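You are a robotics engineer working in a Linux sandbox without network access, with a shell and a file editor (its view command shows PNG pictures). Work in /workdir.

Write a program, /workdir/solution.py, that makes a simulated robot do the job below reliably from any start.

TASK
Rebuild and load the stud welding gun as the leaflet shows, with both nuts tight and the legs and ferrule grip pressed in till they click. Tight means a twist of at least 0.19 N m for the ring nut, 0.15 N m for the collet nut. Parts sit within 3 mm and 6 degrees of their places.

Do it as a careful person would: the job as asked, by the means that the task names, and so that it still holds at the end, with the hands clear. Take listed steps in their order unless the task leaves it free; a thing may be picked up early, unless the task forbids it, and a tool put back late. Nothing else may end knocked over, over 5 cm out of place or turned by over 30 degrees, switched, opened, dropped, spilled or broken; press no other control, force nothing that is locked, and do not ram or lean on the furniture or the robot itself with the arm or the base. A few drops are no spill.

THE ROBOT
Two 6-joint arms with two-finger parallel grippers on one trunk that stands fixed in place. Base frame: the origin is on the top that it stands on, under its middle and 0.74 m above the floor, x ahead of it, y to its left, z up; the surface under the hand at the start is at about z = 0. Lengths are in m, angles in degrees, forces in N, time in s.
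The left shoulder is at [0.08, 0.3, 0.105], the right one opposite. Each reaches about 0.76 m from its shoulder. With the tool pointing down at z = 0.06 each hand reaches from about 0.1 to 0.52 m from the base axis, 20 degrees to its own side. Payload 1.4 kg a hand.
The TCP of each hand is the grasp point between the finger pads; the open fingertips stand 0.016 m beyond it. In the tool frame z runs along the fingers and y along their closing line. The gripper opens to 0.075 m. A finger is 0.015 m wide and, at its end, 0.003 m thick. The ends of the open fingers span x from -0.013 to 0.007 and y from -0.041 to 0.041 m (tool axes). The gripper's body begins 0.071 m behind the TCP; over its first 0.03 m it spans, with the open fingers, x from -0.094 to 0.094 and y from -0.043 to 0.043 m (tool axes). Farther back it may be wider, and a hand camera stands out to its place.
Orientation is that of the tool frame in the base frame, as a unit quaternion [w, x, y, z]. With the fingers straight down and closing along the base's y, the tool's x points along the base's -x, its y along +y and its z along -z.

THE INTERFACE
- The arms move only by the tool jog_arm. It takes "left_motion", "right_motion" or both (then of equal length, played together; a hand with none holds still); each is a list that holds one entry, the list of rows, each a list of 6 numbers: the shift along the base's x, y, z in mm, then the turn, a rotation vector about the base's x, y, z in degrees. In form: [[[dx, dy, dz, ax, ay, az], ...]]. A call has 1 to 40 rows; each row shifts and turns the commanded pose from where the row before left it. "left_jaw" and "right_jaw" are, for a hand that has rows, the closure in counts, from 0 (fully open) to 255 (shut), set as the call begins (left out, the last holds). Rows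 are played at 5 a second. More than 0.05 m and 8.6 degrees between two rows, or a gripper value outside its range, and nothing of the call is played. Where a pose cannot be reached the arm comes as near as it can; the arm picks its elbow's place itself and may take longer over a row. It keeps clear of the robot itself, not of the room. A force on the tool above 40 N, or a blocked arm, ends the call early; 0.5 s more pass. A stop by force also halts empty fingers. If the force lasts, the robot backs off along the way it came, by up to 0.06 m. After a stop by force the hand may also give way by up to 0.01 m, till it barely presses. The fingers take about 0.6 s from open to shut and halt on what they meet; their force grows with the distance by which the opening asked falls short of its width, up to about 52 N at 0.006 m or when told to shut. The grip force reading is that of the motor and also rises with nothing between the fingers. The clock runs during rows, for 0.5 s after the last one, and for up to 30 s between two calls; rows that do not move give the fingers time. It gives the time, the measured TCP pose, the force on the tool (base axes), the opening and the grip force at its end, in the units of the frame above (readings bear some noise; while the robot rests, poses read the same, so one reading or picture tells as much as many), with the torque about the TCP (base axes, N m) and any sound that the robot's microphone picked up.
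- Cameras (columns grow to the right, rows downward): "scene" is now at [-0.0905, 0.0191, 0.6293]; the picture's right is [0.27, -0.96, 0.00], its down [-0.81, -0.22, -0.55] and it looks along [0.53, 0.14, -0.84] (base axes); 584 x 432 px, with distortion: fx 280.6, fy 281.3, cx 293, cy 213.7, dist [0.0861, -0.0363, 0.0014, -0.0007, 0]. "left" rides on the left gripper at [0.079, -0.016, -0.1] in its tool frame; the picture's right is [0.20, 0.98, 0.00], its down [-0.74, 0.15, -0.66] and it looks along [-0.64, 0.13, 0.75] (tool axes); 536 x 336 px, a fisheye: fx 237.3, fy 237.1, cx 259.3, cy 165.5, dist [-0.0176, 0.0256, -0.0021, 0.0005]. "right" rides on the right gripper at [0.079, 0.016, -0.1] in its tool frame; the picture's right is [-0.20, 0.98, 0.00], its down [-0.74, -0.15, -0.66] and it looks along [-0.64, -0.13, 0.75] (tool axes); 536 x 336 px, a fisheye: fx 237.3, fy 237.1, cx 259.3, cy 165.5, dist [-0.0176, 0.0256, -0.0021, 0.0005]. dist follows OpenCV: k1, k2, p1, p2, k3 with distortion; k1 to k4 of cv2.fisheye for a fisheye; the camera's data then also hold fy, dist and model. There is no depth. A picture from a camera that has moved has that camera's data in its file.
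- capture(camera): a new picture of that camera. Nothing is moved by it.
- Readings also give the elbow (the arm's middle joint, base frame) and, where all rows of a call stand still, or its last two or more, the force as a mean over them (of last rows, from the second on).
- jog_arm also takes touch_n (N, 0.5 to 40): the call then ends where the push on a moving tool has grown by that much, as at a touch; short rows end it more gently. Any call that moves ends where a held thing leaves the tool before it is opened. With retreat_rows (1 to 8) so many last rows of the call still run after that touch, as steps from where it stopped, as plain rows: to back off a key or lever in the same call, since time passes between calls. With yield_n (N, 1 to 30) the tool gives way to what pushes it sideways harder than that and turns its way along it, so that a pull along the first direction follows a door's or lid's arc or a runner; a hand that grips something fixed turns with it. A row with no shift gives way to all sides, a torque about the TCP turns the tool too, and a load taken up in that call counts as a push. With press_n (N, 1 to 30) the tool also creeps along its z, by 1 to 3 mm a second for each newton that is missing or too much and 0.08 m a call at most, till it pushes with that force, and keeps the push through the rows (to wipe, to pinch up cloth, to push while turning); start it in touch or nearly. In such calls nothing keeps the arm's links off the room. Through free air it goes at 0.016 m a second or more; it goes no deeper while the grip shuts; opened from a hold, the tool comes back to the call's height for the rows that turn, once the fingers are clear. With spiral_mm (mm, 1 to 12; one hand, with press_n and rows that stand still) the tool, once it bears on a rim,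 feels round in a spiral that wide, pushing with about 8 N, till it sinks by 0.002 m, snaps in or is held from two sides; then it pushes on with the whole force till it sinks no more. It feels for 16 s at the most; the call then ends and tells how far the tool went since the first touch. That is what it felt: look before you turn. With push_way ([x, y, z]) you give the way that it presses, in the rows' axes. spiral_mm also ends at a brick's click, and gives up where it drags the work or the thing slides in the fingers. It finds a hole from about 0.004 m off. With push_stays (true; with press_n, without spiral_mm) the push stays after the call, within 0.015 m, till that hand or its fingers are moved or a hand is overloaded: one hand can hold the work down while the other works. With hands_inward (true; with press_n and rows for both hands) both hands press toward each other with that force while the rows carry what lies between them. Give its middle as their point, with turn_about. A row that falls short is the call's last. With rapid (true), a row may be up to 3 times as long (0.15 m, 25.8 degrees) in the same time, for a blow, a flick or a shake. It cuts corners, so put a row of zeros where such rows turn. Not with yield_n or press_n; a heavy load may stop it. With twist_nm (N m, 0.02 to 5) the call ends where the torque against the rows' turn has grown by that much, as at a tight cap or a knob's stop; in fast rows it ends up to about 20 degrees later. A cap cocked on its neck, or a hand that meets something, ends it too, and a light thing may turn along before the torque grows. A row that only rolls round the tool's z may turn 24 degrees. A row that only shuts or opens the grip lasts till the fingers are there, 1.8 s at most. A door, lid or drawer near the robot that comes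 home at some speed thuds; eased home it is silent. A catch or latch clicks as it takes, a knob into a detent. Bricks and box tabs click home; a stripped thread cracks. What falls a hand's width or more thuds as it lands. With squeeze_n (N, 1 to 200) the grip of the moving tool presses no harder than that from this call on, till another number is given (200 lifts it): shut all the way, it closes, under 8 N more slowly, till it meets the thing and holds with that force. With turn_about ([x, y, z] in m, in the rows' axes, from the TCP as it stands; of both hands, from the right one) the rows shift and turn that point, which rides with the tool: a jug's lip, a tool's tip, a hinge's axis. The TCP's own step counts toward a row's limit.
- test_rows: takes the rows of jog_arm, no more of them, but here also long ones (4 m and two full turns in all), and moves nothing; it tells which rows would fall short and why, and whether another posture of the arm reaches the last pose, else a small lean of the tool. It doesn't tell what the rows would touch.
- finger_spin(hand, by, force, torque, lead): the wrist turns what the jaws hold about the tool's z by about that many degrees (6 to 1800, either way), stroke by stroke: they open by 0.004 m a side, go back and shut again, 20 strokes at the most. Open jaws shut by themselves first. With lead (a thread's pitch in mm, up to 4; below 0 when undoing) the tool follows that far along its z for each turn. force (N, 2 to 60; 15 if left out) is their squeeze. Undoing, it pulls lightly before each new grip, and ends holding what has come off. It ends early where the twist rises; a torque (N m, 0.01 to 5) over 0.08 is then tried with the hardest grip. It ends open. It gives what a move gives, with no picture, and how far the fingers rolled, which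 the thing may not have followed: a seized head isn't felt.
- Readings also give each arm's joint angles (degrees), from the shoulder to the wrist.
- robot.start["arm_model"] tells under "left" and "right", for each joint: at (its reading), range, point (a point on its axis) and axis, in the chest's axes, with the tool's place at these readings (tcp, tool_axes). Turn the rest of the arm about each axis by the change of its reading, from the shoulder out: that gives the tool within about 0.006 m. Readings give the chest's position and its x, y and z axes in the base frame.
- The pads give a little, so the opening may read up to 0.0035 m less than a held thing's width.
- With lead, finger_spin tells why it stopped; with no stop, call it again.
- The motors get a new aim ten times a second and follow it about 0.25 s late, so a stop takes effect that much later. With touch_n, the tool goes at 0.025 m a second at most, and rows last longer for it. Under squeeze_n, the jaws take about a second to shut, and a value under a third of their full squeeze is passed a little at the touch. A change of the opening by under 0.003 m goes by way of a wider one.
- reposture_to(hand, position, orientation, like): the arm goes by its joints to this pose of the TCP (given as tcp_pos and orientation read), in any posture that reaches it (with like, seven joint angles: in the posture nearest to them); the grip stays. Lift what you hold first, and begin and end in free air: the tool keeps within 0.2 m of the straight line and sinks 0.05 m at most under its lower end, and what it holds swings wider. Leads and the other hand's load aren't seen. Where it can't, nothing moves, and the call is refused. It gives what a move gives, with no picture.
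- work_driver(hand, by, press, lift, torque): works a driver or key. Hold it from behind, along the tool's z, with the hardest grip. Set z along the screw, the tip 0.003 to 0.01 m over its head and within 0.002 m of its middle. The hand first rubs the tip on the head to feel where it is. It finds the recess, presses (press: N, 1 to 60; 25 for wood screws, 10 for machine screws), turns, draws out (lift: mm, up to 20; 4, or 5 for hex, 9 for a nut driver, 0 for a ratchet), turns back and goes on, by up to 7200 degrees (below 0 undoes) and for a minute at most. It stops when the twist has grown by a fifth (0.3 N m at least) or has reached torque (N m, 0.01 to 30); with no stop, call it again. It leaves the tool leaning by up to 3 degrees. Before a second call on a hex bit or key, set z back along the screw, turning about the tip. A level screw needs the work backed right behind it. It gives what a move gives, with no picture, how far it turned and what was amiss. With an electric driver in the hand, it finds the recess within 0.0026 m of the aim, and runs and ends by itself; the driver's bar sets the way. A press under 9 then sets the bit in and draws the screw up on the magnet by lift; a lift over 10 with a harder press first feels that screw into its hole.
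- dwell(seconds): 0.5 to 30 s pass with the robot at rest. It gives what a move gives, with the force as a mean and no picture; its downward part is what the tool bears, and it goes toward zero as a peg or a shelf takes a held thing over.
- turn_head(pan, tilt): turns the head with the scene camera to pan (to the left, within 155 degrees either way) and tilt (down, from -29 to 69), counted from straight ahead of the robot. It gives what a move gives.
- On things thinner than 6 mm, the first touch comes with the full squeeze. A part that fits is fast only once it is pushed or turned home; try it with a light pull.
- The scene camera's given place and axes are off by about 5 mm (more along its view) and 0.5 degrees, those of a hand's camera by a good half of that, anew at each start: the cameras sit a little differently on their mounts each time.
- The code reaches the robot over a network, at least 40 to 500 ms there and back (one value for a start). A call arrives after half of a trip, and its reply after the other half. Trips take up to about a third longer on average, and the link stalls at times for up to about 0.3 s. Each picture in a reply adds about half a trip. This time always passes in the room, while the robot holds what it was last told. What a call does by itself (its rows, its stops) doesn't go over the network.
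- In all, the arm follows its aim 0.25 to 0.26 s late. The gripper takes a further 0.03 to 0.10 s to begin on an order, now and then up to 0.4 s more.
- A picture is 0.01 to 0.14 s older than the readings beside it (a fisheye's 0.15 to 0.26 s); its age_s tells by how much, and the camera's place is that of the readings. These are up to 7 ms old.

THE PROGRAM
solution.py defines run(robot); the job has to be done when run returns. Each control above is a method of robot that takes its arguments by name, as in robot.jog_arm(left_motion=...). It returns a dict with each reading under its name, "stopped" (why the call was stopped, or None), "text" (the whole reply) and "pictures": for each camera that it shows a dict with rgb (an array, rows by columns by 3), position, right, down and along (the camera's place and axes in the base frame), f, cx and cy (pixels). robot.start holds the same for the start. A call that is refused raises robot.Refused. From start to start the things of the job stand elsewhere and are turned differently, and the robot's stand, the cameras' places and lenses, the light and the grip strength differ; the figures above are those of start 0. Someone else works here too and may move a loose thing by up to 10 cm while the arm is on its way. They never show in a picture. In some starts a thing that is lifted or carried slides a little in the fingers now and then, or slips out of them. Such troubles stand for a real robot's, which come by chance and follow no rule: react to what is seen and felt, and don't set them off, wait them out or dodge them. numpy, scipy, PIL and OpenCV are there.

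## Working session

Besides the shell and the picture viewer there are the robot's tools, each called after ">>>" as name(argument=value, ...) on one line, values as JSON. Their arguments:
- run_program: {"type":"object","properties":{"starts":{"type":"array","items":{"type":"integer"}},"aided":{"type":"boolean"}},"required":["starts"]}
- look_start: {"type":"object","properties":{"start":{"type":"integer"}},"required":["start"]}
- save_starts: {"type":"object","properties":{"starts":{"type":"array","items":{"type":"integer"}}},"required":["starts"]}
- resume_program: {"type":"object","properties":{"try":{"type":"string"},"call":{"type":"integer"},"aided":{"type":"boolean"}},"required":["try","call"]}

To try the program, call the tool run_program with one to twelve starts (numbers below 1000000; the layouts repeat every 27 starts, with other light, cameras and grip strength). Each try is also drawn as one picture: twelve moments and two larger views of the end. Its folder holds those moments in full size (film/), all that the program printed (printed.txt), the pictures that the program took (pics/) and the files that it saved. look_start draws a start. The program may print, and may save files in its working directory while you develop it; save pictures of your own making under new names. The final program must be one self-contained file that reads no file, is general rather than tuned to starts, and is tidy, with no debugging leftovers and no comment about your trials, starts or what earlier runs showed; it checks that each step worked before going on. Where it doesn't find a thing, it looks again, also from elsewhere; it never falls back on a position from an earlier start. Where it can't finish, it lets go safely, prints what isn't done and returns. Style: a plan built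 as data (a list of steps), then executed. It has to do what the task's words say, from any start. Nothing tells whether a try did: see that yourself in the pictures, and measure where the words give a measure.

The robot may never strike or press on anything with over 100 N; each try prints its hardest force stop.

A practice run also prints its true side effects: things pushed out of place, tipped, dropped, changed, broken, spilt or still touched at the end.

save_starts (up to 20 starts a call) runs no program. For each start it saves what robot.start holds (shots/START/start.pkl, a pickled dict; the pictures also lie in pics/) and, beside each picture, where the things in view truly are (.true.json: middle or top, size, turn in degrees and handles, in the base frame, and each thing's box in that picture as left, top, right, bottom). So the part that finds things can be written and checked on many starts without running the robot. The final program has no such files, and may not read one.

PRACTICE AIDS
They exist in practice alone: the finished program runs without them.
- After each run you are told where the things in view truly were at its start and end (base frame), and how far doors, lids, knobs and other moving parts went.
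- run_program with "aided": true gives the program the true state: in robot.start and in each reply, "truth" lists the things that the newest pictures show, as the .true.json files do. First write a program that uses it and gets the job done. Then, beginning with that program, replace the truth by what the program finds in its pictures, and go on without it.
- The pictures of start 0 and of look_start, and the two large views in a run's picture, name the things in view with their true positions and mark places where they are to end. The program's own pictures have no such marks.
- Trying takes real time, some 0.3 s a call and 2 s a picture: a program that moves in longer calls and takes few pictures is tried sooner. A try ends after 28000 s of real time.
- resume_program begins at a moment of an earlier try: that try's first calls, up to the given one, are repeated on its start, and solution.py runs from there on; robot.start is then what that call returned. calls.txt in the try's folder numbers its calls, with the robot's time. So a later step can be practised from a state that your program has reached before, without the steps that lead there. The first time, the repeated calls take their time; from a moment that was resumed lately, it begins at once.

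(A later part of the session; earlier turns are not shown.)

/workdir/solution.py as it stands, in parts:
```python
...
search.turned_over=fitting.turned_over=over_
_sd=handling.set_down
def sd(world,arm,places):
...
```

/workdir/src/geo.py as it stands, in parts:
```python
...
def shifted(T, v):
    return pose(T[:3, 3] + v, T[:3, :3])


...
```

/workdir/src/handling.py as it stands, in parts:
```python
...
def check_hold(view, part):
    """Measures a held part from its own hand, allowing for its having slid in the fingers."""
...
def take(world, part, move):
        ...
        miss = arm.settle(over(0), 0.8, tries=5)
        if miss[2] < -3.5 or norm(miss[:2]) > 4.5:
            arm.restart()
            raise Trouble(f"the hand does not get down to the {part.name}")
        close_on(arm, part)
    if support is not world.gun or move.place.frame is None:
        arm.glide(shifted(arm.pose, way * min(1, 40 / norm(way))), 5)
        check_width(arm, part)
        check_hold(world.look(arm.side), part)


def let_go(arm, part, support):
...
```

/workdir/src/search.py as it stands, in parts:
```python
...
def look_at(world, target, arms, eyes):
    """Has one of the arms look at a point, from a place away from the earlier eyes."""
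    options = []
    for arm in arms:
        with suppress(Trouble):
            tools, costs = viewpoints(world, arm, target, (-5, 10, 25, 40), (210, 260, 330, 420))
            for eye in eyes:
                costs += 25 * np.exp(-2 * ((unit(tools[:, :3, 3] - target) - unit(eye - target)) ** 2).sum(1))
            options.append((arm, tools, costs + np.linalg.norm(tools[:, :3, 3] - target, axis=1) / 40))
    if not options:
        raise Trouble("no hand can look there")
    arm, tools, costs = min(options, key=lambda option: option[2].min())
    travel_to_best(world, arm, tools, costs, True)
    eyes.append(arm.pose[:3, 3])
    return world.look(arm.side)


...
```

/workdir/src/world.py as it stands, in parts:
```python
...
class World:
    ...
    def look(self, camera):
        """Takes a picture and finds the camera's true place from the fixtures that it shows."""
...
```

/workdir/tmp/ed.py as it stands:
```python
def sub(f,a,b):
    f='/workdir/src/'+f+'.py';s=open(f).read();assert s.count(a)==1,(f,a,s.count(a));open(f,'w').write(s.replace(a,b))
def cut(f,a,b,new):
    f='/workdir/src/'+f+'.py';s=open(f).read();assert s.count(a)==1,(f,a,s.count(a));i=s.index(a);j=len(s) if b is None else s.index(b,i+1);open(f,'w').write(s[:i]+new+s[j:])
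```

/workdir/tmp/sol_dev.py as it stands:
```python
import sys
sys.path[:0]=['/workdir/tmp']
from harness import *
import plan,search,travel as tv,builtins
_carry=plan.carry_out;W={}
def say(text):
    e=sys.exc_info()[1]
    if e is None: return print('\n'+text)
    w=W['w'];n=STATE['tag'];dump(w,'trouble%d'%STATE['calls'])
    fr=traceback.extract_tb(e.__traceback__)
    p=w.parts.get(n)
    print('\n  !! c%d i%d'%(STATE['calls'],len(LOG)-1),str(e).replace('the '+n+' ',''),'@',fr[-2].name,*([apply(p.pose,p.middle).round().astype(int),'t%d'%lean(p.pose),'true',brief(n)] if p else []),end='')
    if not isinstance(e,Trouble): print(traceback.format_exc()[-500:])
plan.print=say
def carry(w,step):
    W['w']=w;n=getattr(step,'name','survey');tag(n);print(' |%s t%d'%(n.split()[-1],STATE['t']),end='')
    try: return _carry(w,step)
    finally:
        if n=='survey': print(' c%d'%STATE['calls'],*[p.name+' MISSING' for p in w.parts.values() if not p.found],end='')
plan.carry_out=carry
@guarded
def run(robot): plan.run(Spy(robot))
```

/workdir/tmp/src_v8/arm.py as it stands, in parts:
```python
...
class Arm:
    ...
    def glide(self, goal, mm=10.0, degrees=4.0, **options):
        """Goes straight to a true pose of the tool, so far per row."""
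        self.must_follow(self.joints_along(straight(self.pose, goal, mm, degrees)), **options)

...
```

>>> run_program(starts=[354,355,357,358,360,363,364,365,366,367,368,369], aided=true)

```text
start 354: the program ran to its end; ended at 816 s after 376 calls; force stops 0; side effects: none; picture: runs/051_start354/film.png
truly, at the start (base frame, m): plunge spring middle [0.463, 0.045, 0.011], turned 107.0 degrees; gun piston middle [0.593, 0.364, 0.029], turned -173.0 degrees; dust bellows middle [0.549, 0.317, 0.011], turned -129.0 degrees; stud collet middle [0.279, -0.129, 0.019], turned 175.0 degrees; long weld stud middle [0.237, -0.018, 0.029], turned -135.0 degrees; foot plate middle [0.209, 0.312, 0.006], turned -114.0 degrees; ceramic ferrule middle [0.27, -0.087, 0.008], turned 47.0 degrees; ring nut middle [0.361, 0.447, 0.008], turned -47.0 degrees; collet nut middle [0.513, 0.375, 0.008], turned 142.0 degrees; gun leg middle [0.202, -0.053, 0.063], turned -135.0 degrees; gun leg middle [0.166, -0.088, 0.063], turned -135.0 degrees; ferrule grip middle [0.37, 0.291, 0.01], turned -117.0 degrees; leaflet middle [0.766, 0.198, 0.133], turned -154.0 degrees
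truly, at the end (base frame, m): gun piston middle [0.375, 0.191, 0.141], turned -135.0 degrees; dust bellows middle [0.374, 0.191, 0.142], turned -154.0 degrees; stud collet middle [0.374, 0.191, 0.173], turned -90.0 degrees; foot plate middle [0.209, 0.312, 0.006], turned -114.0 degrees; ceramic ferrule middle [0.27, -0.087, 0.008], turned 47.0 degrees; ring nut middle [0.375, 0.191, 0.123], turned 178.0 degrees; collet nut middle [0.375, 0.191, 0.169], turned 165.0 degrees; gun leg middle [0.202, -0.053, 0.063], turned -135.0 degrees; gun leg middle [0.166, -0.088, 0.063], turned -135.0 degrees; ferrule grip middle [0.37, 0.291, 0.01], turned -117.0 degrees
 |survey t0 c15 |spring t46 d=115.4 |piston t89 d=110.7 |nut t140
  !! c90 i29 DROP @ travel [481 271 213] t16 true (446,273 z0-16 t180 y-82) FLIP 28 t179 DOWN t179  DOWN t90 
  !! c147 i47 has moved @ fetch [ 235 -236   25] t83 true (238,-237 z-6-53 t90 y178) d=117.4 END (375,191 z120-136 t0 y178) |nut t434 1082 0.50 |bellows t567 d=131.1 |collet t619
  !! c279 i80 DROP @ travel [312 -86  78] t0 true (339,-87 z-1-13 t90 y94) d=151.6 END (375,192 z154-192 t0 y-91) |nut t713
  !! c332 i99 DROP @ travel [483 234 251] t16 true (537,217 z0-16 t0 y79) d=160.9 END (375,191 z161-177 t0 y165)
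The gun is rebuilt and loaded.
real 1170 s cpu 203 s

start 355: the program ran to its end; ended at 690 s after 318 calls; force stops 0; side effects: none; picture: runs/051_start355/film.png
truly, at the start (base frame, m): plunge spring middle [0.289, 0.103, 0.011], turned 148.0 degrees; gun piston middle [0.548, 0.463, 0.029], turned 81.0 degrees; dust bellows middle [0.503, 0.338, 0.011], turned 164.0 degrees; stud collet middle [0.147, 0.043, 0.019], turned -47.0 degrees; long weld stud middle [0.237, -0.018, 0.029], turned -135.0 degrees; foot plate middle [0.214, 0.214, 0.006], turned 142.0 degrees; ceramic ferrule middle [0.375, -0.115, 0.008], turned 102.0 degrees; ring nut middle [0.285, 0.404, 0.008], turned 18.0 degrees; collet nut middle [0.292, 0.302, 0.008], turned 13.0 degrees; gun leg middle [0.202, -0.053, 0.063], turned -135.0 degrees; gun leg middle [0.166, -0.088, 0.063], turned -135.0 degrees; ferrule grip middle [0.373, 0.039, 0.01], turned -177.0 degrees; leaflet middle [0.778, 0.255, 0.133], turned -134.0 degrees
truly, at the end (base frame, m): gun piston middle [0.375, 0.191, 0.141], turned 45.0 degrees; dust bellows middle [0.374, 0.191, 0.142], turned -172.0 degrees; stud collet middle [0.375, 0.191, 0.173], turned -132.0 degrees; long weld stud middle [0.237, -0.018, 0.029], turned -135.0 degrees; foot plate middle [0.214, 0.214, 0.006], turned 142.0 degrees; ceramic ferrule middle [0.375, -0.115, 0.008], turned 102.0 degrees; ring nut middle [0.375, 0.191, 0.123], turned 8.0 degrees; collet nut middle [0.375, 0.191, 0.169], turned 16.0 degrees; gun leg middle [0.202, -0.053, 0.063], turned -135.0 degrees; gun leg middle [0.166, -0.088, 0.063], turned -135.0 degrees; ferrule grip middle [0.373, 0.039, 0.01], turned -177.0 degrees
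 |survey t0 c15 |spring t49 SLID [ 3  0 -1  0 10  0] d=114.2 |piston t97 125:125 d=110.6 |nut t138
  !! c84 i29 DROP @ travel [341 378 100] t3 true (404,404 z0-16 t0 y-9) d=118.3 END (375,191 z120-136 t0 y8) |nut t253 1087 0.55 |bellows t377 d=130.5 seat [-1.6  1.1 -0.3  0.3  0.8] |collet t426
  !! c212 i66 DROP @ travel [442 152 241] t16 true (601,238 z-2-14 t90 y-3)
  !! c222 i70 no arm can bring to its place @ fetch [597 243   6] t90 true (601,238 z-2-14 t90 y-3) FLIP 5 t90 d=155.2 END (375,191 z154-192 t0 y-132) |nut t587
  !! c276 i88 DROP @ travel [289 299  62] t1 true (275,313 z0-16 t0 y10) d=160.6 END (375,191 z161-177 t0 y16)
The gun is rebuilt and loaded.
real 995 s cpu 152 s

start 357: the program ran to its end; ended at 796 s after 241 calls; force stops 0; side effects: none; picture: runs/051_start357/film.png
truly, at the start (base frame, m): plunge spring middle [0.35, 0.269, 0.011], turned 132.0 degrees; gun piston middle [0.306, 0.285, 0.029], turned -148.0 degrees; dust bellows middle [0.191, 0.169, 0.011], turned -109.0 degrees; stud collet middle [0.248, -0.117, 0.019], turned -8.0 degrees; long weld stud middle [0.38, -0.145, 0.029], turned -90.0 degrees; foot plate middle [0.476, -0.176, 0.006], turned -127.0 degrees; ceramic ferrule middle [0.331, -0.252, 0.008], turned 65.0 degrees; ring nut middle [0.171, 0.037, 0.008], turned 31.0 degrees; collet nut middle [0.254, 0.239, 0.008], turned 78.0 degrees; gun leg middle [0.38, -0.195, 0.063], turned -90.0 degrees; gun leg middle [0.38, -0.245, 0.063], turned -90.0 degrees; ferrule grip middle [0.257, -0.071, 0.01], turned -126.0 degrees; leaflet middle [0.61, 0.311, 0.133], turned -98.0 degrees
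truly, at the end (base frame, m): gun piston middle [0.33, 0.1, 0.141], turned 179.0 degrees; dust bellows middle [0.191, 0.169, 0.011], turned -109.0 degrees; stud collet middle [0.248, -0.117, 0.019], turned -8.0 degrees; long weld stud middle [0.38, -0.145, 0.029], turned -90.0 degrees; foot plate middle [0.476, -0.176, 0.006], turned -127.0 degrees; ceramic ferrule middle [0.331, -0.252, 0.008], turned 65.0 degrees; ring nut middle [-0.037, -0.016, 0.008], turned 81.0 degrees; collet nut middle [0.254, 0.239, 0.008], turned 78.0 degrees; gun leg middle [0.38, -0.195, 0.063], turned -90.0 degrees; gun leg middle [0.38, -0.245, 0.063], turned -90.0 degrees; ferrule grip middle [0.257, -0.071, 0.01], turned -126.0 degrees
 |survey t0 c15 |spring t49 d=112.4 |piston t90 125:125 d=111.7 |nut t129
  !! c86 i29 DROP @ travel [287  74 207] t5 true (-37,-16 z0-16 t0 y81)
  !! c96 i33 no arm can bring to its place @ fetch [-40 -25  13] t2 true (-37,-16 z0-16 t0 y81)
  !! c107 i37 is nowhere to be seen @ do [-40 -25  13] t0 true (-37,-16 z0-16 t0 y81)
  !! c126 i45 no arm can bring to its place @ fetch [-39 -23  13] t1 true (-37,-16 z0-16 t0 y81)
  !! c137 i49 no arm can bring to its place @ fetch [-39 -22  13] t1 true (-37,-16 z0-16 t0 y81)
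  !! c148 i53 no arm can bring to its place @ fetch [-40 -21  12] t2 true (-37,-16 z0-16 t0 y81)
  !! c176 i65 is nowhere to be seen @ do [-40 -22  12] t0 true (-37,-16 z0-16 t0 y81)
  !! c193 i72 no arm can bring to its place @ fetch [-38 -21  14] t1 true (-37,-16 z0-16 t0 y81)
  !! c214 i80 no arm can bring to its place @ fetch [-36 -17  12] t1 true (-37,-16 z0-16 t0 y81)
  !! c239 i91 no arm can bring to its place @ fetch [-38 -19  13] t1 true (-37,-16 z0-16 t0 y81)
Not done: fitting the ring nut, tightening the ring nut, fitting the dust bellows, fitting the stud collet, fitting the collet nut.
real 1106 s cpu 226 s

start 358: the program ran to its end; ended at 1246 s after 587 calls; force stops 0; side effects: sg nut is still touched; picture: runs/051_start358/film.png
truly, at the start (base frame, m): plunge spring middle [0.454, 0.294, 0.011], turned 123.0 degrees; gun piston middle [0.366, 0.306, 0.029], turned -150.0 degrees; dust bellows middle [0.35, 0.233, 0.011], turned 58.0 degrees; stud collet middle [0.295, -0.112, 0.019], turned -29.0 degrees; long weld stud middle [0.38, -0.145, 0.029], turned -90.0 degrees; foot plate middle [0.192, 0.204, 0.006], turned -143.0 degrees; ceramic ferrule middle [0.234, 0.077, 0.008], turned 138.0 degrees; ring nut middle [0.238, -0.033, 0.008], turned 55.0 degrees; collet nut middle [0.242, 0.355, 0.008], turned 104.0 degrees; gun leg middle [0.38, -0.195, 0.063], turned -90.0 degrees; gun leg middle [0.38, -0.245, 0.063], turned -90.0 degrees; ferrule grip middle [0.489, -0.18, 0.01], turned 116.0 degrees; leaflet middle [0.623, 0.329, 0.133], turned -96.0 degrees
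truly, at the end (base frame, m): gun piston middle [0.33, 0.1, 0.141], turned 180.0 degrees; dust bellows middle [0.33, 0.1, 0.142], turned 46.0 degrees; stud collet middle [0.329, 0.1, 0.173], turned -5.0 degrees; long weld stud middle [0.38, -0.145, 0.029], turned -90.0 degrees; foot plate middle [0.192, 0.204, 0.006], turned -143.0 degrees; ceramic ferrule middle [0.234, 0.077, 0.008], turned 138.0 degrees; ring nut middle [0.33, 0.1, 0.123], turned 155.0 degrees; collet nut middle [0.24, 0.345, 0.32], turned 85.0 degrees; gun leg middle [0.38, -0.195, 0.063], turned -90.0 degrees; gun leg middle [0.38, -0.245, 0.063], turned -90.0 degrees; ferrule grip middle [0.489, -0.18, 0.01], turned 116.0 degrees
 |survey t0 c15 |spring t49 d=114.6 |piston t87 125:125 d=111.2 |nut t123
  !! c83 i29 DROP @ travel [414  40 206] t16 true (414,-18 z0-16 t180 y155) FLIP 34 t179
  !! c97 i34 has moved @ fetch [418 -22   7] t179 true (414,-18 z0-16 t180 y155) DOWN t90 
  !! c125 i41 has moved @ fetch [ 228 -238   24] t96 true (224,-236 z-6-53 t90 y0) d=117.7 END (330,100 z120-136 t0 y155) |nut t400 1079 0.60 |bellows t538 d=130.3 |collet t584
  !! c263 i78 DROP @ travel [369 -56 138] t6 true (383,-40 z-1-13 t90 y-78) SLID [-3  0 -3  0  3 -2] d=152.4 END (330,100 z154-192 t0 y-13) |nut t698
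  !! c317 i96 DROP @ travel [350 184 200] t0 true (478,280 z-4-30 t90 y34)
  !! c329 i101 is nowhere to be seen @ do [350 184 200] t0 true (478,280 z-4-30 t90 y34)
  !! c340 i105 is nowhere to be seen @ do [350 184 200] t0 true (478,280 z-4-30 t90 y34)
  !! c355 i110 has moved @ fetch [484 278  15] t87 true (478,280 z-4-30 t90 y34)
  !! c362 i111 has moved @ fetch [485 275  12] t72 true (478,280 z-4-30 t90 y34) SLID [ 1  0 -4  0  1  0] SLID [ 1  0  1  0 15  1] 179:180/179/179 179:180/179/179 179:179
  !! c438 i131 does not go in @ run [335  96 213] t0 true (329,96 z201-237 t142 y136) SLID [-4  0  0  0  3  3] DOWN t0  SLID [ 9 -1  9  2 14 -5] 192:206/182 179:182/182/181 179:182/182/182 179:182
  !! c537 i157 does not go in @ run [335  98 207] t1 true (329,106 z183-209 t161 y-4) 192:201/200
  !! c564 i164 is not seen in the fingers @ hold [335  97 205] t2 true (326,108 z182-204 t168 y4)
  !! c571 i165 is not seen in the fingers @ hold [351 296  51] t90 true (348,286 z42-77 t103 y176)
  !! c582 i168 is not seen in the fingers @ hold [333  95 211] t1 true (325,105 z188-211 t167 y4)
Not done: fitting the collet nut.
real 1545 s cpu 253 s

start 360: the program ran to its end; ended at 1142 s after 466 calls; force stops 0; side effects: none; picture: runs/051_start360/film.png
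truly, at the start (base frame, m): plunge spring middle [0.129, 0.128, 0.011], turned 76.0 degrees; gun piston middle [0.267, 0.245, 0.029], turned -37.0 degrees; dust bellows middle [0.229, 0.418, 0.011], turned 46.0 degrees; stud collet middle [0.442, 0.122, 0.019], turned -150.0 degrees; long weld stud middle [0.33, -0.095, 0.029], turned -90.0 degrees; foot plate middle [0.159, 0.001, 0.006], turned 26.0 degrees; ceramic ferrule middle [0.076, -0.127, 0.008], turned -75.0 degrees; ring nut middle [0.189, 0.295, 0.008], turned 90.0 degrees; collet nut middle [0.284, 0.361, 0.008], turned 6.0 degrees; gun leg middle [0.33, -0.145, 0.063], turned -90.0 degrees; gun leg middle [0.33, -0.195, 0.063], turned -90.0 degrees; ferrule grip middle [0.423, 0.05, 0.01], turned -131.0 degrees; leaflet middle [0.483, 0.527, 0.133], turned -92.0 degrees
truly, at the end (base frame, m): gun piston middle [0.28, 0.15, 0.141], turned 0.0 degrees; dust bellows middle [0.279, 0.15, 0.142], turned 73.0 degrees; stud collet middle [0.28, 0.15, 0.173], turned -72.0 degrees; long weld stud middle [0.33, -0.095, 0.029], turned -90.0 degrees; foot plate middle [0.159, 0.001, 0.006], turned 26.0 degrees; ceramic ferrule middle [0.076, -0.127, 0.008], turned -75.0 degrees; ring nut middle [0.28, 0.15, 0.123], turned 172.0 degrees; gun leg middle [0.33, -0.145, 0.063], turned -90.0 degrees; gun leg middle [0.33, -0.195, 0.063], turned -90.0 degrees; ferrule grip middle [0.423, 0.05, 0.01], turned -131.0 degrees; leaflet middle [0.483, 0.529, 0.133], turned -92.0 degrees
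 |survey t0 c15 |spring t54 d=113.1 |piston t99 SLID [ 5  0 -1  0  5 -1] d=110.7 |nut t141
  !! c82 i29 DROP @ travel [220 300  73] t8 true (205,310 z0-16 t0 y43) 125:125 d=118.6 END (280,150 z120-136 t0 y173) |nut t280 1083 0.64 |bellows t416
  !! c176 i53 the collet nut has moved @ fetch [227 416  10] t0 true (229,418 z0-21 t0 y46) d=130.7 seat [-1.5  1.3  0.1 -0.3  1.1] |collet t487
  !! c226 i67 DROP @ travel [313  64 317] t13 true (254,-10 z-1-13 t90 y-109) FLIP 5 t89 d=152.4 END (280,150 z154-192 t0 y-72) |nut t606 [! 279  thud, thud, thud]
  !! c280 i85 DROP @ travel [356 168 234] t11 true (516,383 z-2-34 t90 y88)
  !! c301 i95 is nowhere to be seen @ do [358 168 236] t0 true 
  !! c323 i105 is nowhere to be seen @ do [358 168 236] t0 true 
  !! c354 i119 is nowhere to be seen @ do [358 168 236] t0 true (516,383 z-2-34 t90 y88)
  !! c378 i129 is nowhere to be seen @ do [358 168 236] t0 true (516,383 z-2-34 t90 y88)
  !! c400 i139 is nowhere to be seen @ do [358 168 236] t0 true (516,383 z-2-34 t90 y88)
  !! c415 i144 has moved @ fetch [ 110 -557   -2] t90 true (516,383 z-2-34 t90 y88)
  !! c419 i144 no arm can bring to its place @ fetch [ 110 -557   -2] t90 true (516,383 z-2-34 t90 y88)
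  !! c432 i148 is nowhere to be seen @ do [ 102 -555    6] t0 true 
  !! c464 i162 is nowhere to be seen @ do [ 102 -555    6] t0 true (516,383 z-2-34 t90 y88)
Not done: fitting the collet nut.
real 1268 s cpu 204 s

start 363: the program ran to its end; ended at 795 s after 354 calls; force stops 0; side effects: none; picture: runs/051_start363/film.png
truly, at the start (base frame, m): plunge spring middle [0.174, 0.061, 0.011], turned -152.0 degrees; gun piston middle [0.351, 0.34, 0.029], turned 38.0 degrees; dust bellows middle [0.345, 0.426, 0.011], turned -18.0 degrees; stud collet middle [0.435, 0.096, 0.019], turned 156.0 degrees; long weld stud middle [0.38, -0.095, 0.029], turned -90.0 degrees; foot plate middle [0.287, -0.245, 0.006], turned 175.0 degrees; ceramic ferrule middle [0.292, 0.029, 0.008], turned 56.0 degrees; ring nut middle [0.245, 0.465, 0.008], turned 35.0 degrees; collet nut middle [0.189, 0.131, 0.008], turned 119.0 degrees; gun leg middle [0.38, -0.145, 0.063], turned -90.0 degrees; gun leg middle [0.38, -0.195, 0.063], turned -90.0 degrees; ferrule grip middle [0.523, 0.082, 0.01], turned 97.0 degrees; leaflet middle [0.636, 0.485, 0.133], turned -98.0 degrees
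truly, at the end (base frame, m): gun piston middle [0.33, 0.15, 0.141], turned 0.0 degrees; dust bellows middle [0.33, 0.15, 0.142], turned -38.0 degrees; stud collet middle [0.33, 0.151, 0.173], turned -71.0 degrees; long weld stud middle [0.38, -0.095, 0.029], turned -90.0 degrees; foot plate middle [0.287, -0.245, 0.006], turned 175.0 degrees; ceramic ferrule middle [0.292, 0.029, 0.008], turned 56.0 degrees; ring nut middle [0.33, 0.15, 0.123], turned -49.0 degrees; collet nut middle [0.33, 0.15, 0.169], turned 57.0 degrees; gun leg middle [0.38, -0.145, 0.063], turned -90.0 degrees; gun leg middle [0.38, -0.195, 0.063], turned -90.0 degrees; ferrule grip middle [0.523, 0.082, 0.01], turned 97.0 degrees
 |survey t0 c15 |spring t53 125:124 d=111.6 |piston t100 d=110.6 |nut t142
  !! c81 i29 DROP @ travel [246 452  53] t1 true (260,467 z0-16 t0 y31) 125:124 d=118.7 END (330,150 z120-136 t0 y-50) |nut t251 176 no 0.09 1077 0.44 |bellows t377 d=130.3 |collet t426
  !! c209 i65 DROP @ travel [411 137 231] t13 true (633,92 z-1-13 t90 y-102) DOWN t90  d=152.8 END (330,150 z154-192 t0 y-70) |nut t584
  !! c287 i89 DROP @ travel [274 128 212] t5 true (243,89 z0-16 t180 y-56) FLIP 17 t179 DOWN t90  d=159.0 END (330,150 z161-177 t0 y57)
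The gun is rebuilt and loaded.
real 1097 s cpu 183 s

start 364: the program ran to its end; ended at 676 s after 319 calls; force stops 0; side effects: none; picture: runs/051_start364/film.png
truly, at the start (base frame, m): plunge spring middle [0.454, 0.071, 0.011], turned -172.0 degrees; gun piston middle [0.345, 0.413, 0.029], turned 111.0 degrees; dust bellows middle [0.292, 0.355, 0.011], turned -178.0 degrees; stud collet middle [0.442, -0.024, 0.019], turned 165.0 degrees; long weld stud middle [0.38, -0.095, 0.029], turned -90.0 degrees; foot plate middle [0.247, -0.115, 0.006], turned 11.0 degrees; ceramic ferrule middle [0.296, 0.013, 0.008], turned -141.0 degrees; ring nut middle [0.403, 0.305, 0.008], turned -39.0 degrees; collet nut middle [0.178, 0.153, 0.008], turned 94.0 degrees; gun leg middle [0.38, -0.145, 0.063], turned -90.0 degrees; gun leg middle [0.38, -0.195, 0.063], turned -90.0 degrees; ferrule grip middle [0.21, 0.036, 0.01], turned 174.0 degrees; leaflet middle [0.635, 0.471, 0.133], turned -98.0 degrees
truly, at the end (base frame, m): gun piston middle [0.33, 0.15, 0.141], turned 89.0 degrees; dust bellows middle [0.33, 0.15, 0.142], turned 74.0 degrees; stud collet middle [0.33, 0.15, 0.173], turned -82.0 degrees; long weld stud middle [0.38, -0.095, 0.029], turned -90.0 degrees; foot plate middle [0.247, -0.115, 0.006], turned 11.0 degrees; ceramic ferrule middle [0.296, 0.013, 0.008], turned -141.0 degrees; ring nut middle [0.33, 0.15, 0.123], turned -6.0 degrees; collet nut middle [0.33, 0.15, 0.169], turned 42.0 degrees; gun leg middle [0.38, -0.145, 0.063], turned -90.0 degrees; gun leg middle [0.38, -0.195, 0.063], turned -90.0 degrees; ferrule grip middle [0.21, 0.036, 0.01], turned 174.0 degrees
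 |survey t0 c15 |spring t54 d=114.7 |piston t97 d=111.7 |nut t133
  !! c79 i29 DROP @ travel [436 235 146] t10 true (430,235 z0-16 t0 y-26) 125:125 d=119.0 END (330,150 z120-136 t0 y-6) |nut t240 1085 0.73 |bellows t361 d=130.3 |collet t416 SLID [ -2   0 -13   0  -1   0]
  !! c210 i66 DROP @ travel [427 108 182] t10 true (508,32 z-1-13 t90 y-127) FLIP 5 t90 d=153.4 END (330,150 z154-192 t0 y-81) |nut t527 [! 263  thud, thud, thud]
  !! c264 i84 DROP @ travel [288 143 243] t6 true (229,150 z-5-31 t90 y28) 179:178/169 d=160.1 END (330,150 z161-177 t0 y42)
The gun is rebuilt and loaded.
real 921 s cpu 150 s

start 365: the program ran to its end; ended at 1198 s after 578 calls; force stops 0; side effects: none; picture: runs/051_start365/film.png
truly, at the start (base frame, m): plunge spring middle [0.152, 0.125, 0.011], turned 104.0 degrees; gun piston middle [0.226, 0.306, 0.029], turned -44.0 degrees; dust bellows middle [0.328, 0.258, 0.011], turned -129.0 degrees; stud collet middle [0.329, -0.117, 0.019], turned -42.0 degrees; long weld stud middle [0.38, -0.145, 0.029], turned -90.0 degrees; foot plate middle [0.232, -0.088, 0.006], turned -7.0 degrees; ceramic ferrule middle [0.185, -0.023, 0.008], turned -165.0 degrees; ring nut middle [0.24, 0.252, 0.008], turned -91.0 degrees; collet nut middle [0.232, 0.466, 0.008], turned 163.0 degrees; gun leg middle [0.38, -0.195, 0.063], turned -90.0 degrees; gun leg middle [0.38, -0.245, 0.063], turned -90.0 degrees; ferrule grip middle [0.3, -0.347, 0.01], turned -8.0 degrees; leaflet middle [0.556, 0.392, 0.133], turned -75.0 degrees
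truly, at the end (base frame, m): gun piston middle [0.33, 0.1, 0.141], turned 0.0 degrees; dust bellows middle [0.33, 0.1, 0.142], turned -139.0 degrees; stud collet middle [0.33, 0.1, 0.173], turned 0.0 degrees; long weld stud middle [0.38, -0.145, 0.029], turned -90.0 degrees; foot plate middle [0.232, -0.088, 0.006], turned -7.0 degrees; ceramic ferrule middle [0.185, -0.023, 0.008], turned -165.0 degrees; ring nut middle [0.33, 0.1, 0.123], turned -154.0 degrees; collet nut middle [0.33, 0.1, 0.169], turned -119.0 degrees; gun leg middle [0.38, -0.195, 0.063], turned -90.0 degrees; gun leg middle [0.38, -0.245, 0.063], turned -90.0 degrees; ferrule grip middle [0.3, -0.347, 0.01], turned -8.0 degrees; leaflet middle [0.559, 0.392, 0.133], turned -75.0 degrees
 |survey t0 c15 |spring t47 d=113.6 |piston t90 d=111.5 |nut t129
  !! c79 i29 DROP @ travel [448 175 234] t27 true (492,159 z0-16 t0 y-104) d=118.9 END (330,100 z120-136 t0 y-154) |nut t234 1079 0.60 |bellows t369 d=130.4 |collet t421
  !! c214 i66 DROP @ travel [334 -89  72] t0 true (291,-118 z-1-13 t90 y-64) d=153.2 END (330,101 z154-192 t180 y-3) |nut t521
  !! c266 i85 DROP @ travel [419 173 225] t10 true (403,305 z-5-31 t90 y-165) FLIP 5 t93 SLID [  0   0  -1   2 -11   5] SLID [-1  0  1 -2 10  6]/168
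  !! c316 i99 sticks above its seat @ g [333 106 211] t0 true (330,101 z204-221 t179 y114) DOWN t90  170:169/168/168 d=165.8 seat [ 0.4  0.4  7.4  0.9 -0.7]
  !! c390 i120 is not in its seat @ do [333 104 177] t0 true (330,100 z170-186 t180 y46)/169/170 170:171/170/170 170:171
  !! c462 i139 does not go in @ run [332 105 210] t0 true (329,100 z200-219 t174 y43) DOWN t0  FLIP 14 t179
  !! c478 i142 has moved @ fetch [349 299   8] t179 true (348,294 z0-16 t180 y50) SLID [13  1 -1  2  0  2]
  !! c499 i146 there is no room to put down @ sd [324 268  35] t177 true (333,270 z24-41 t179 y49) DOWN t179  SLID [3 0 2 0 4 0] DOWN t89  SLID [-7  0 -1  0 -3 -1]/181 d=160.5 END (330,100 z161-177 t0 y-119)
The gun is rebuilt and loaded.
real 1364 s cpu 233 s

start 366: the program ran to its end; ended at 1248 s after 481 calls; force stops 0; side effects: none; picture: runs/051_start366/film.png
truly, at the start (base frame, m): plunge spring middle [0.372, 0.219, 0.011], turned 147.0 degrees; dust bellows middle [0.153, 0.509, 0.011], turned -17.0 degrees; stud collet middle [0.258, 0.001, 0.019], turned 27.0 degrees; long weld stud middle [0.33, -0.095, 0.029], turned -90.0 degrees; foot plate middle [0.43, 0.054, 0.006], turned -96.0 degrees; ceramic ferrule middle [0.255, -0.178, 0.008], turned 121.0 degrees; ring nut middle [0.306, 0.377, 0.008], turned -177.0 degrees; collet nut middle [0.299, 0.561, 0.008], turned 63.0 degrees; gun leg middle [0.33, -0.145, 0.063], turned -90.0 degrees; gun leg middle [0.33, -0.195, 0.063], turned -90.0 degrees; ferrule grip middle [0.191, 0.251, 0.01], turned -69.0 degrees; leaflet middle [0.566, 0.453, 0.133], turned -78.0 degrees
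truly, at the end (base frame, m): gun piston middle [0.28, 0.15, 0.141], turned 180.0 degrees; dust bellows middle [0.28, 0.15, 0.142], turned -175.0 degrees; stud collet middle [0.28, 0.15, 0.173], turned 133.0 degrees; long weld stud middle [0.33, -0.095, 0.029], turned -90.0 degrees; foot plate middle [0.43, 0.054, 0.006], turned -96.0 degrees; ceramic ferrule middle [0.255, -0.178, 0.008], turned 121.0 degrees; ring nut middle [0.28, 0.15, 0.123], turned 120.0 degrees; collet nut middle [0.28, 0.15, 0.169], turned 179.0 degrees; gun leg middle [0.33, -0.145, 0.063], turned -90.0 degrees; gun leg middle [0.33, -0.195, 0.063], turned -90.0 degrees; ferrule grip middle [0.191, 0.251, 0.01], turned -69.0 degrees; leaflet middle [0.566, 0.453, 0.133], turned -78.0 degrees
 |survey t0 c15 |spring t58 d=114.6 |piston t103 d=111.6 |nut t147
  !! c76 i29 DROP @ travel [375 281 136] t9 true (371,286 z0-16 t0 y159) d=118.4 END (280,150 z120-136 t0 y120) |nut t260 1080 0.57 |bellows t398 d=130.6 seat [ 0.8 -1.7 -0.8 -1.3 -0.9] |collet t461
  !! c206 i65 DROP @ travel [375 103 243] t17 true (378,81 z-1-13 t90 y-40) FLIP 5 t90 d=152.8 END (280,151 z154-192 t0 y130) |nut t599 [! 265  thud, thud]
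  !! c266 i83 DROP @ travel [370 171 240] t12 true (476,348 z0-16 t180 y53)
  !! c287 i93 is nowhere to be seen @ do [372 171 240] t0 true (476,348 z0-16 t180 y53)
  !! c310 i103 is nowhere to be seen @ do [372 171 240] t0 true (476,348 z0-16 t180 y53)
  !! c335 i114 is nowhere to be seen @ do [372 171 240] t0 true (476,348 z0-16 t180 y53)
  !! c346 i118 is nowhere to be seen @ do [372 171 240] t0 true (476,348 z0-16 t180 y53)
  !! c371 i129 is not where it was @ take [474 342   8] t2 true (476,348 z0-16 t180 y53) FLIP 3 t177
  !! c393 i138 is nowhere to be seen @ do [474 342   8] t0 true (476,348 z0-16 t180 y53) FLIP 7 t177 DOWN t179  DOWN t90  d=158.3 seat [-0.9  1.6 -2.  -0.  -0.2] END (280,150 z161-177 t0 y179)
The gun is rebuilt and loaded.
real 1426 s cpu 267 s

start 367: the program ran to its end; ended at 780 s after 375 calls; force stops 0; side effects: none; picture: runs/051_start367/film.png
truly, at the start (base frame, m): plunge spring middle [0.228, 0.234, 0.011], turned 93.0 degrees; gun piston middle [0.068, -0.144, 0.029], turned -18.0 degrees; dust bellows middle [0.365, -0.066, 0.011], turned 15.0 degrees; stud collet middle [0.343, -0.248, 0.019], turned -88.0 degrees; long weld stud middle [0.33, -0.395, 0.029], turned -90.0 degrees; foot plate middle [0.06, -0.472, 0.006], turned 49.0 degrees; ceramic ferrule middle [0.124, -0.224, 0.008], turned 75.0 degrees; ring nut middle [0.292, -0.008, 0.008], turned -87.0 degrees; collet nut middle [0.156, -0.146, 0.008], turned 90.0 degrees; gun leg middle [0.33, -0.445, 0.063], turned -90.0 degrees; gun leg middle [0.33, -0.495, 0.063], turned -90.0 degrees; ferrule grip middle [0.392, -0.553, 0.01], turned -39.0 degrees; leaflet middle [0.518, 0.097, 0.133], turned -91.0 degrees
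truly, at the end (base frame, m): gun piston middle [0.28, -0.15, 0.141], turned 0.0 degrees; dust bellows middle [0.279, -0.15, 0.142], turned 14.0 degrees; stud collet middle [0.28, -0.15, 0.173], turned -177.0 degrees; long weld stud middle [0.33, -0.395, 0.029], turned -90.0 degrees; foot plate middle [0.06, -0.472, 0.006], turned 49.0 degrees; ceramic ferrule middle [0.124, -0.224, 0.008], turned 75.0 degrees; ring nut middle [0.28, -0.15, 0.123], turned 118.0 degrees; collet nut middle [0.28, -0.15, 0.169], turned 143.0 degrees; gun leg middle [0.33, -0.445, 0.063], turned -90.0 degrees; gun leg middle [0.33, -0.495, 0.063], turned -90.0 degrees; ferrule grip middle [0.392, -0.553, 0.01], turned -39.0 degrees
 |survey t0 c15 |spring t51 d=114.2 |piston t104
  !! c49 i16 has moved @ fetch [  76 -150   29] t0 true (68,-144 z0-58 t0 y-18) d=110.4 |nut t155
  !! c92 i30 DROP @ travel [334 -66 229] t14 true (397,51 z0-16 t0 y130) SLID [ 1  0 -7 -1 -1  3] d=118.8 END (280,-150 z120-136 t0 y118) |nut t272 1082 0.68 |bellows t390 d=131.2 |collet t435 [! 222  thud, thud]
  !! c223 i66 DROP @ travel [ 290 -188  225] t7 true (477,-291 z0-38 t0 y-163) d=154.4 END (280,-150 z154-192 t0 y-176) |nut t517
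  !! c274 i84 DROP @ travel [314 -72 248] t15 true (403,125 z0-16 t180 y-156)
  !! c285 i88 is nowhere to be seen @ do [316 -71 249] t0 true (403,125 z0-16 t180 y-156)
  !! c293 i90 is nowhere to be seen @ do [316 -71 249] t0 true (403,125 z0-16 t180 y-156) FLIP 12 t177 DOWN t90  179:179/168 d=158.8 END (280,-150 z161-177 t0 y143)
The gun is rebuilt and loaded.
real 1063 s cpu 162 s

start 368: the program ran to its end; ended at 823 s after 370 calls; force stops 0; side effects: none; picture: runs/051_start368/film.png
truly, at the start (base frame, m): plunge spring middle [0.264, -0.254, 0.011], turned -23.0 degrees; gun piston middle [0.334, 0.286, 0.029], turned 37.0 degrees; dust bellows middle [0.483, 0.258, 0.011], turned 175.0 degrees; stud collet middle [0.425, -0.144, 0.019], turned -163.0 degrees; long weld stud middle [0.38, -0.245, 0.029], turned -90.0 degrees; foot plate middle [0.199, 0.111, 0.006], turned -89.0 degrees; ceramic ferrule middle [0.362, -0.429, 0.008], turned -3.0 degrees; ring nut middle [0.378, 0.181, 0.008], turned -95.0 degrees; collet nut middle [0.427, 0.072, 0.008], turned 145.0 degrees; gun leg middle [0.38, -0.295, 0.063], turned -90.0 degrees; gun leg middle [0.38, -0.345, 0.063], turned -90.0 degrees; ferrule grip middle [0.541, -0.08, 0.01], turned -90.0 degrees; leaflet middle [0.634, 0.306, 0.133], turned -86.0 degrees
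truly, at the end (base frame, m): gun piston middle [0.33, 0.0, 0.141], turned 0.0 degrees; dust bellows middle [0.33, -0.001, 0.142], turned 151.0 degrees; stud collet middle [0.33, 0.0, 0.173], turned -122.0 degrees; long weld stud middle [0.38, -0.245, 0.029], turned -90.0 degrees; foot plate middle [0.199, 0.111, 0.006], turned -89.0 degrees; ceramic ferrule middle [0.362, -0.429, 0.008], turned -3.0 degrees; ring nut middle [0.33, 0.0, 0.123], turned -134.0 degrees; collet nut middle [0.33, 0.0, 0.169], turned 96.0 degrees; gun leg middle [0.38, -0.295, 0.063], turned -90.0 degrees; gun leg middle [0.38, -0.345, 0.063], turned -90.0 degrees; ferrule grip middle [0.541, -0.08, 0.01], turned -90.0 degrees
 |survey t0 c15 |spring t50
  !! c18 i8 has moved @ fetch [ 311 -244   11] t0 true (318,-241 z0-22 t0 y-24) d=111.7 |piston t109 d=111.0 |nut t152
  !! c85 i30 DROP @ travel [418 113 115] t6 true (416,118 z0-16 t0 y-92) d=119.2 END (330,0 z120-136 t0 y-134) |nut t265 1083 0.77 |bellows t415 170:169 d=131.2 |collet t466 [! 234  thud, thud]
  !! c235 i68 DROP @ travel [347 -48 235] t6 true (465,-34 z-2-14 t90 y-63)
  !! c247 i73 no arm can bring to its place @ fetch [464 -40   6] t90 true (465,-34 z-2-14 t90 y-63) DOWN t90  d=152.9 END (330,0 z154-192 t0 y-122) |nut t701 [! 327  thud, thud]
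  !! c328 i98 DROP @ travel [450  -4 220] t15 true (608,-42 z0-16 t0 y126) d=160.6 END (330,0 z161-177 t0 y96)
The gun is rebuilt and loaded.
real 1097 s cpu 181 s

start 369: the program ran to its end; ended at 1129 s after 507 calls; force stops 0; side effects: none; picture: runs/051_start369/film.png
truly, at the start (base frame, m): plunge spring middle [0.265, 0.478, 0.011], turned 43.0 degrees; gun piston middle [0.185, 0.209, 0.029], turned 174.0 degrees; dust bellows middle [0.358, 0.265, 0.011], turned -19.0 degrees; stud collet middle [0.21, -0.094, 0.019], turned -148.0 degrees; long weld stud middle [0.38, -0.145, 0.029], turned -90.0 degrees; foot plate middle [0.504, -0.112, 0.006], turned -171.0 degrees; ceramic ferrule middle [0.322, -0.294, 0.008], turned 94.0 degrees; ring nut middle [0.465, 0.163, 0.008], turned 64.0 degrees; collet nut middle [0.364, 0.387, 0.008], turned 168.0 degrees; gun leg middle [0.38, -0.195, 0.063], turned -90.0 degrees; gun leg middle [0.38, -0.245, 0.063], turned -90.0 degrees; ferrule grip middle [0.216, 0.08, 0.01], turned -75.0 degrees; leaflet middle [0.625, 0.375, 0.133], turned -86.0 degrees
truly, at the end (base frame, m): gun piston middle [0.33, 0.1, 0.141], turned -90.0 degrees; dust bellows middle [0.33, 0.1, 0.142], turned -20.0 degrees; stud collet middle [0.33, 0.1, 0.173], turned 127.0 degrees; long weld stud middle [0.38, -0.145, 0.029], turned -90.0 degrees; foot plate middle [0.504, -0.112, 0.006], turned -171.0 degrees; ceramic ferrule middle [0.322, -0.294, 0.008], turned 94.0 degrees; ring nut middle [0.33, 0.1, 0.123], turned 146.0 degrees; collet nut middle [0.678, 0.147, 0.013], turned 151.0 degrees; gun leg middle [0.38, -0.195, 0.063], turned -90.0 degrees; gun leg middle [0.38, -0.245, 0.063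], turned -90.0 degrees; ferrule grip middle [0.216, 0.08, 0.01], turned -75.0 degrees
 |survey t0 c15 |spring t50 d=112.6 |piston t88 d=111.0 |nut t127
  !! c79 i29 DROP @ travel [447 138 147] t3 true (511,205 z0-16 t180 y174) FLIP 30 t178
  !! c92 i34 has moved @ fetch [505 203   7] t179 true (511,205 z0-16 t180 y174) DOWN t90  d=119.4 END (330,100 z120-136 t0 y146) |nut t330 1082 0.78 |bellows t457 d=130.6 |collet t504
  !! c240 i73 DROP @ travel [253 -75  93] t3 true (264,-47 z-1-13 t90 y179) FLIP 5 t89 d=152.9 END (330,100 z154-192 t0 y127) |nut t631
  !! c298 i92 DROP @ travel [447 154 237] t16 true (678,147 z-5-31 t90 y151)
  !! c319 i102 is nowhere to be seen @ do [449 153 238] t0 true (678,147 z-5-31 t90 y151)
  !! c332 i107 is nowhere to be seen @ do [449 153 238] t0 true (678,147 z-5-31 t90 y151)
  !! c364 i122 is nowhere to be seen @ do [449 153 238] t0 true (678,147 z-5-31 t90 y151)
  !! c381 i128 no arm can bring to its place @ fetch [664 142  14] t92 true (678,147 z-5-31 t90 y151)
  !! c402 i138 is nowhere to be seen @ do [664 134  22] t0 true (678,147 z-5-31 t90 y151)
  !! c432 i152 is nowhere to be seen @ do [664 134  22] t0 true (678,147 z-5-31 t90 y151)
  !! c454 i162 is nowhere to be seen @ do [664 134  22] t0 true (678,147 z-5-31 t90 y151)
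  !! c476 i172 is nowhere to be seen @ do [664 134  22] t0 true (678,147 z-5-31 t90 y151)
  !! c505 i186 is nowhere to be seen @ do [664 134  22] t0 true (678,147 z-5-31 t90 y151)
Not done: fitting the collet nut.
real 1360 s cpu 254 s
```

```bash
cd /workdir && cat > tmp/e.py <<'EOF'
from ed import *
sub('handling','''    check_hold(world.look(arm.side), part)
    arm.glide(shifted(goal @ inv(part.local), 6 * UP), 6)
''','''    with suppress(Trouble):
        check_hold(world.look(arm.side), part)
    arm.glide(shifted(goal @ inv(part.local), 6 * UP), 6)
''')
EOF
./py tmp/e.py; cp -r src tmp/src_v9; sed -i "s/^CHOICE=.*/CHOICE=lambda rng:['gun piston',rng.choice(['first gun leg','second gun leg']),rng.choice(['foot plate','long weld stud']),'ferrule grip','ceramic ferrule']/" solution.py; ./py -c "import plan"
```

```text
(no output)
```

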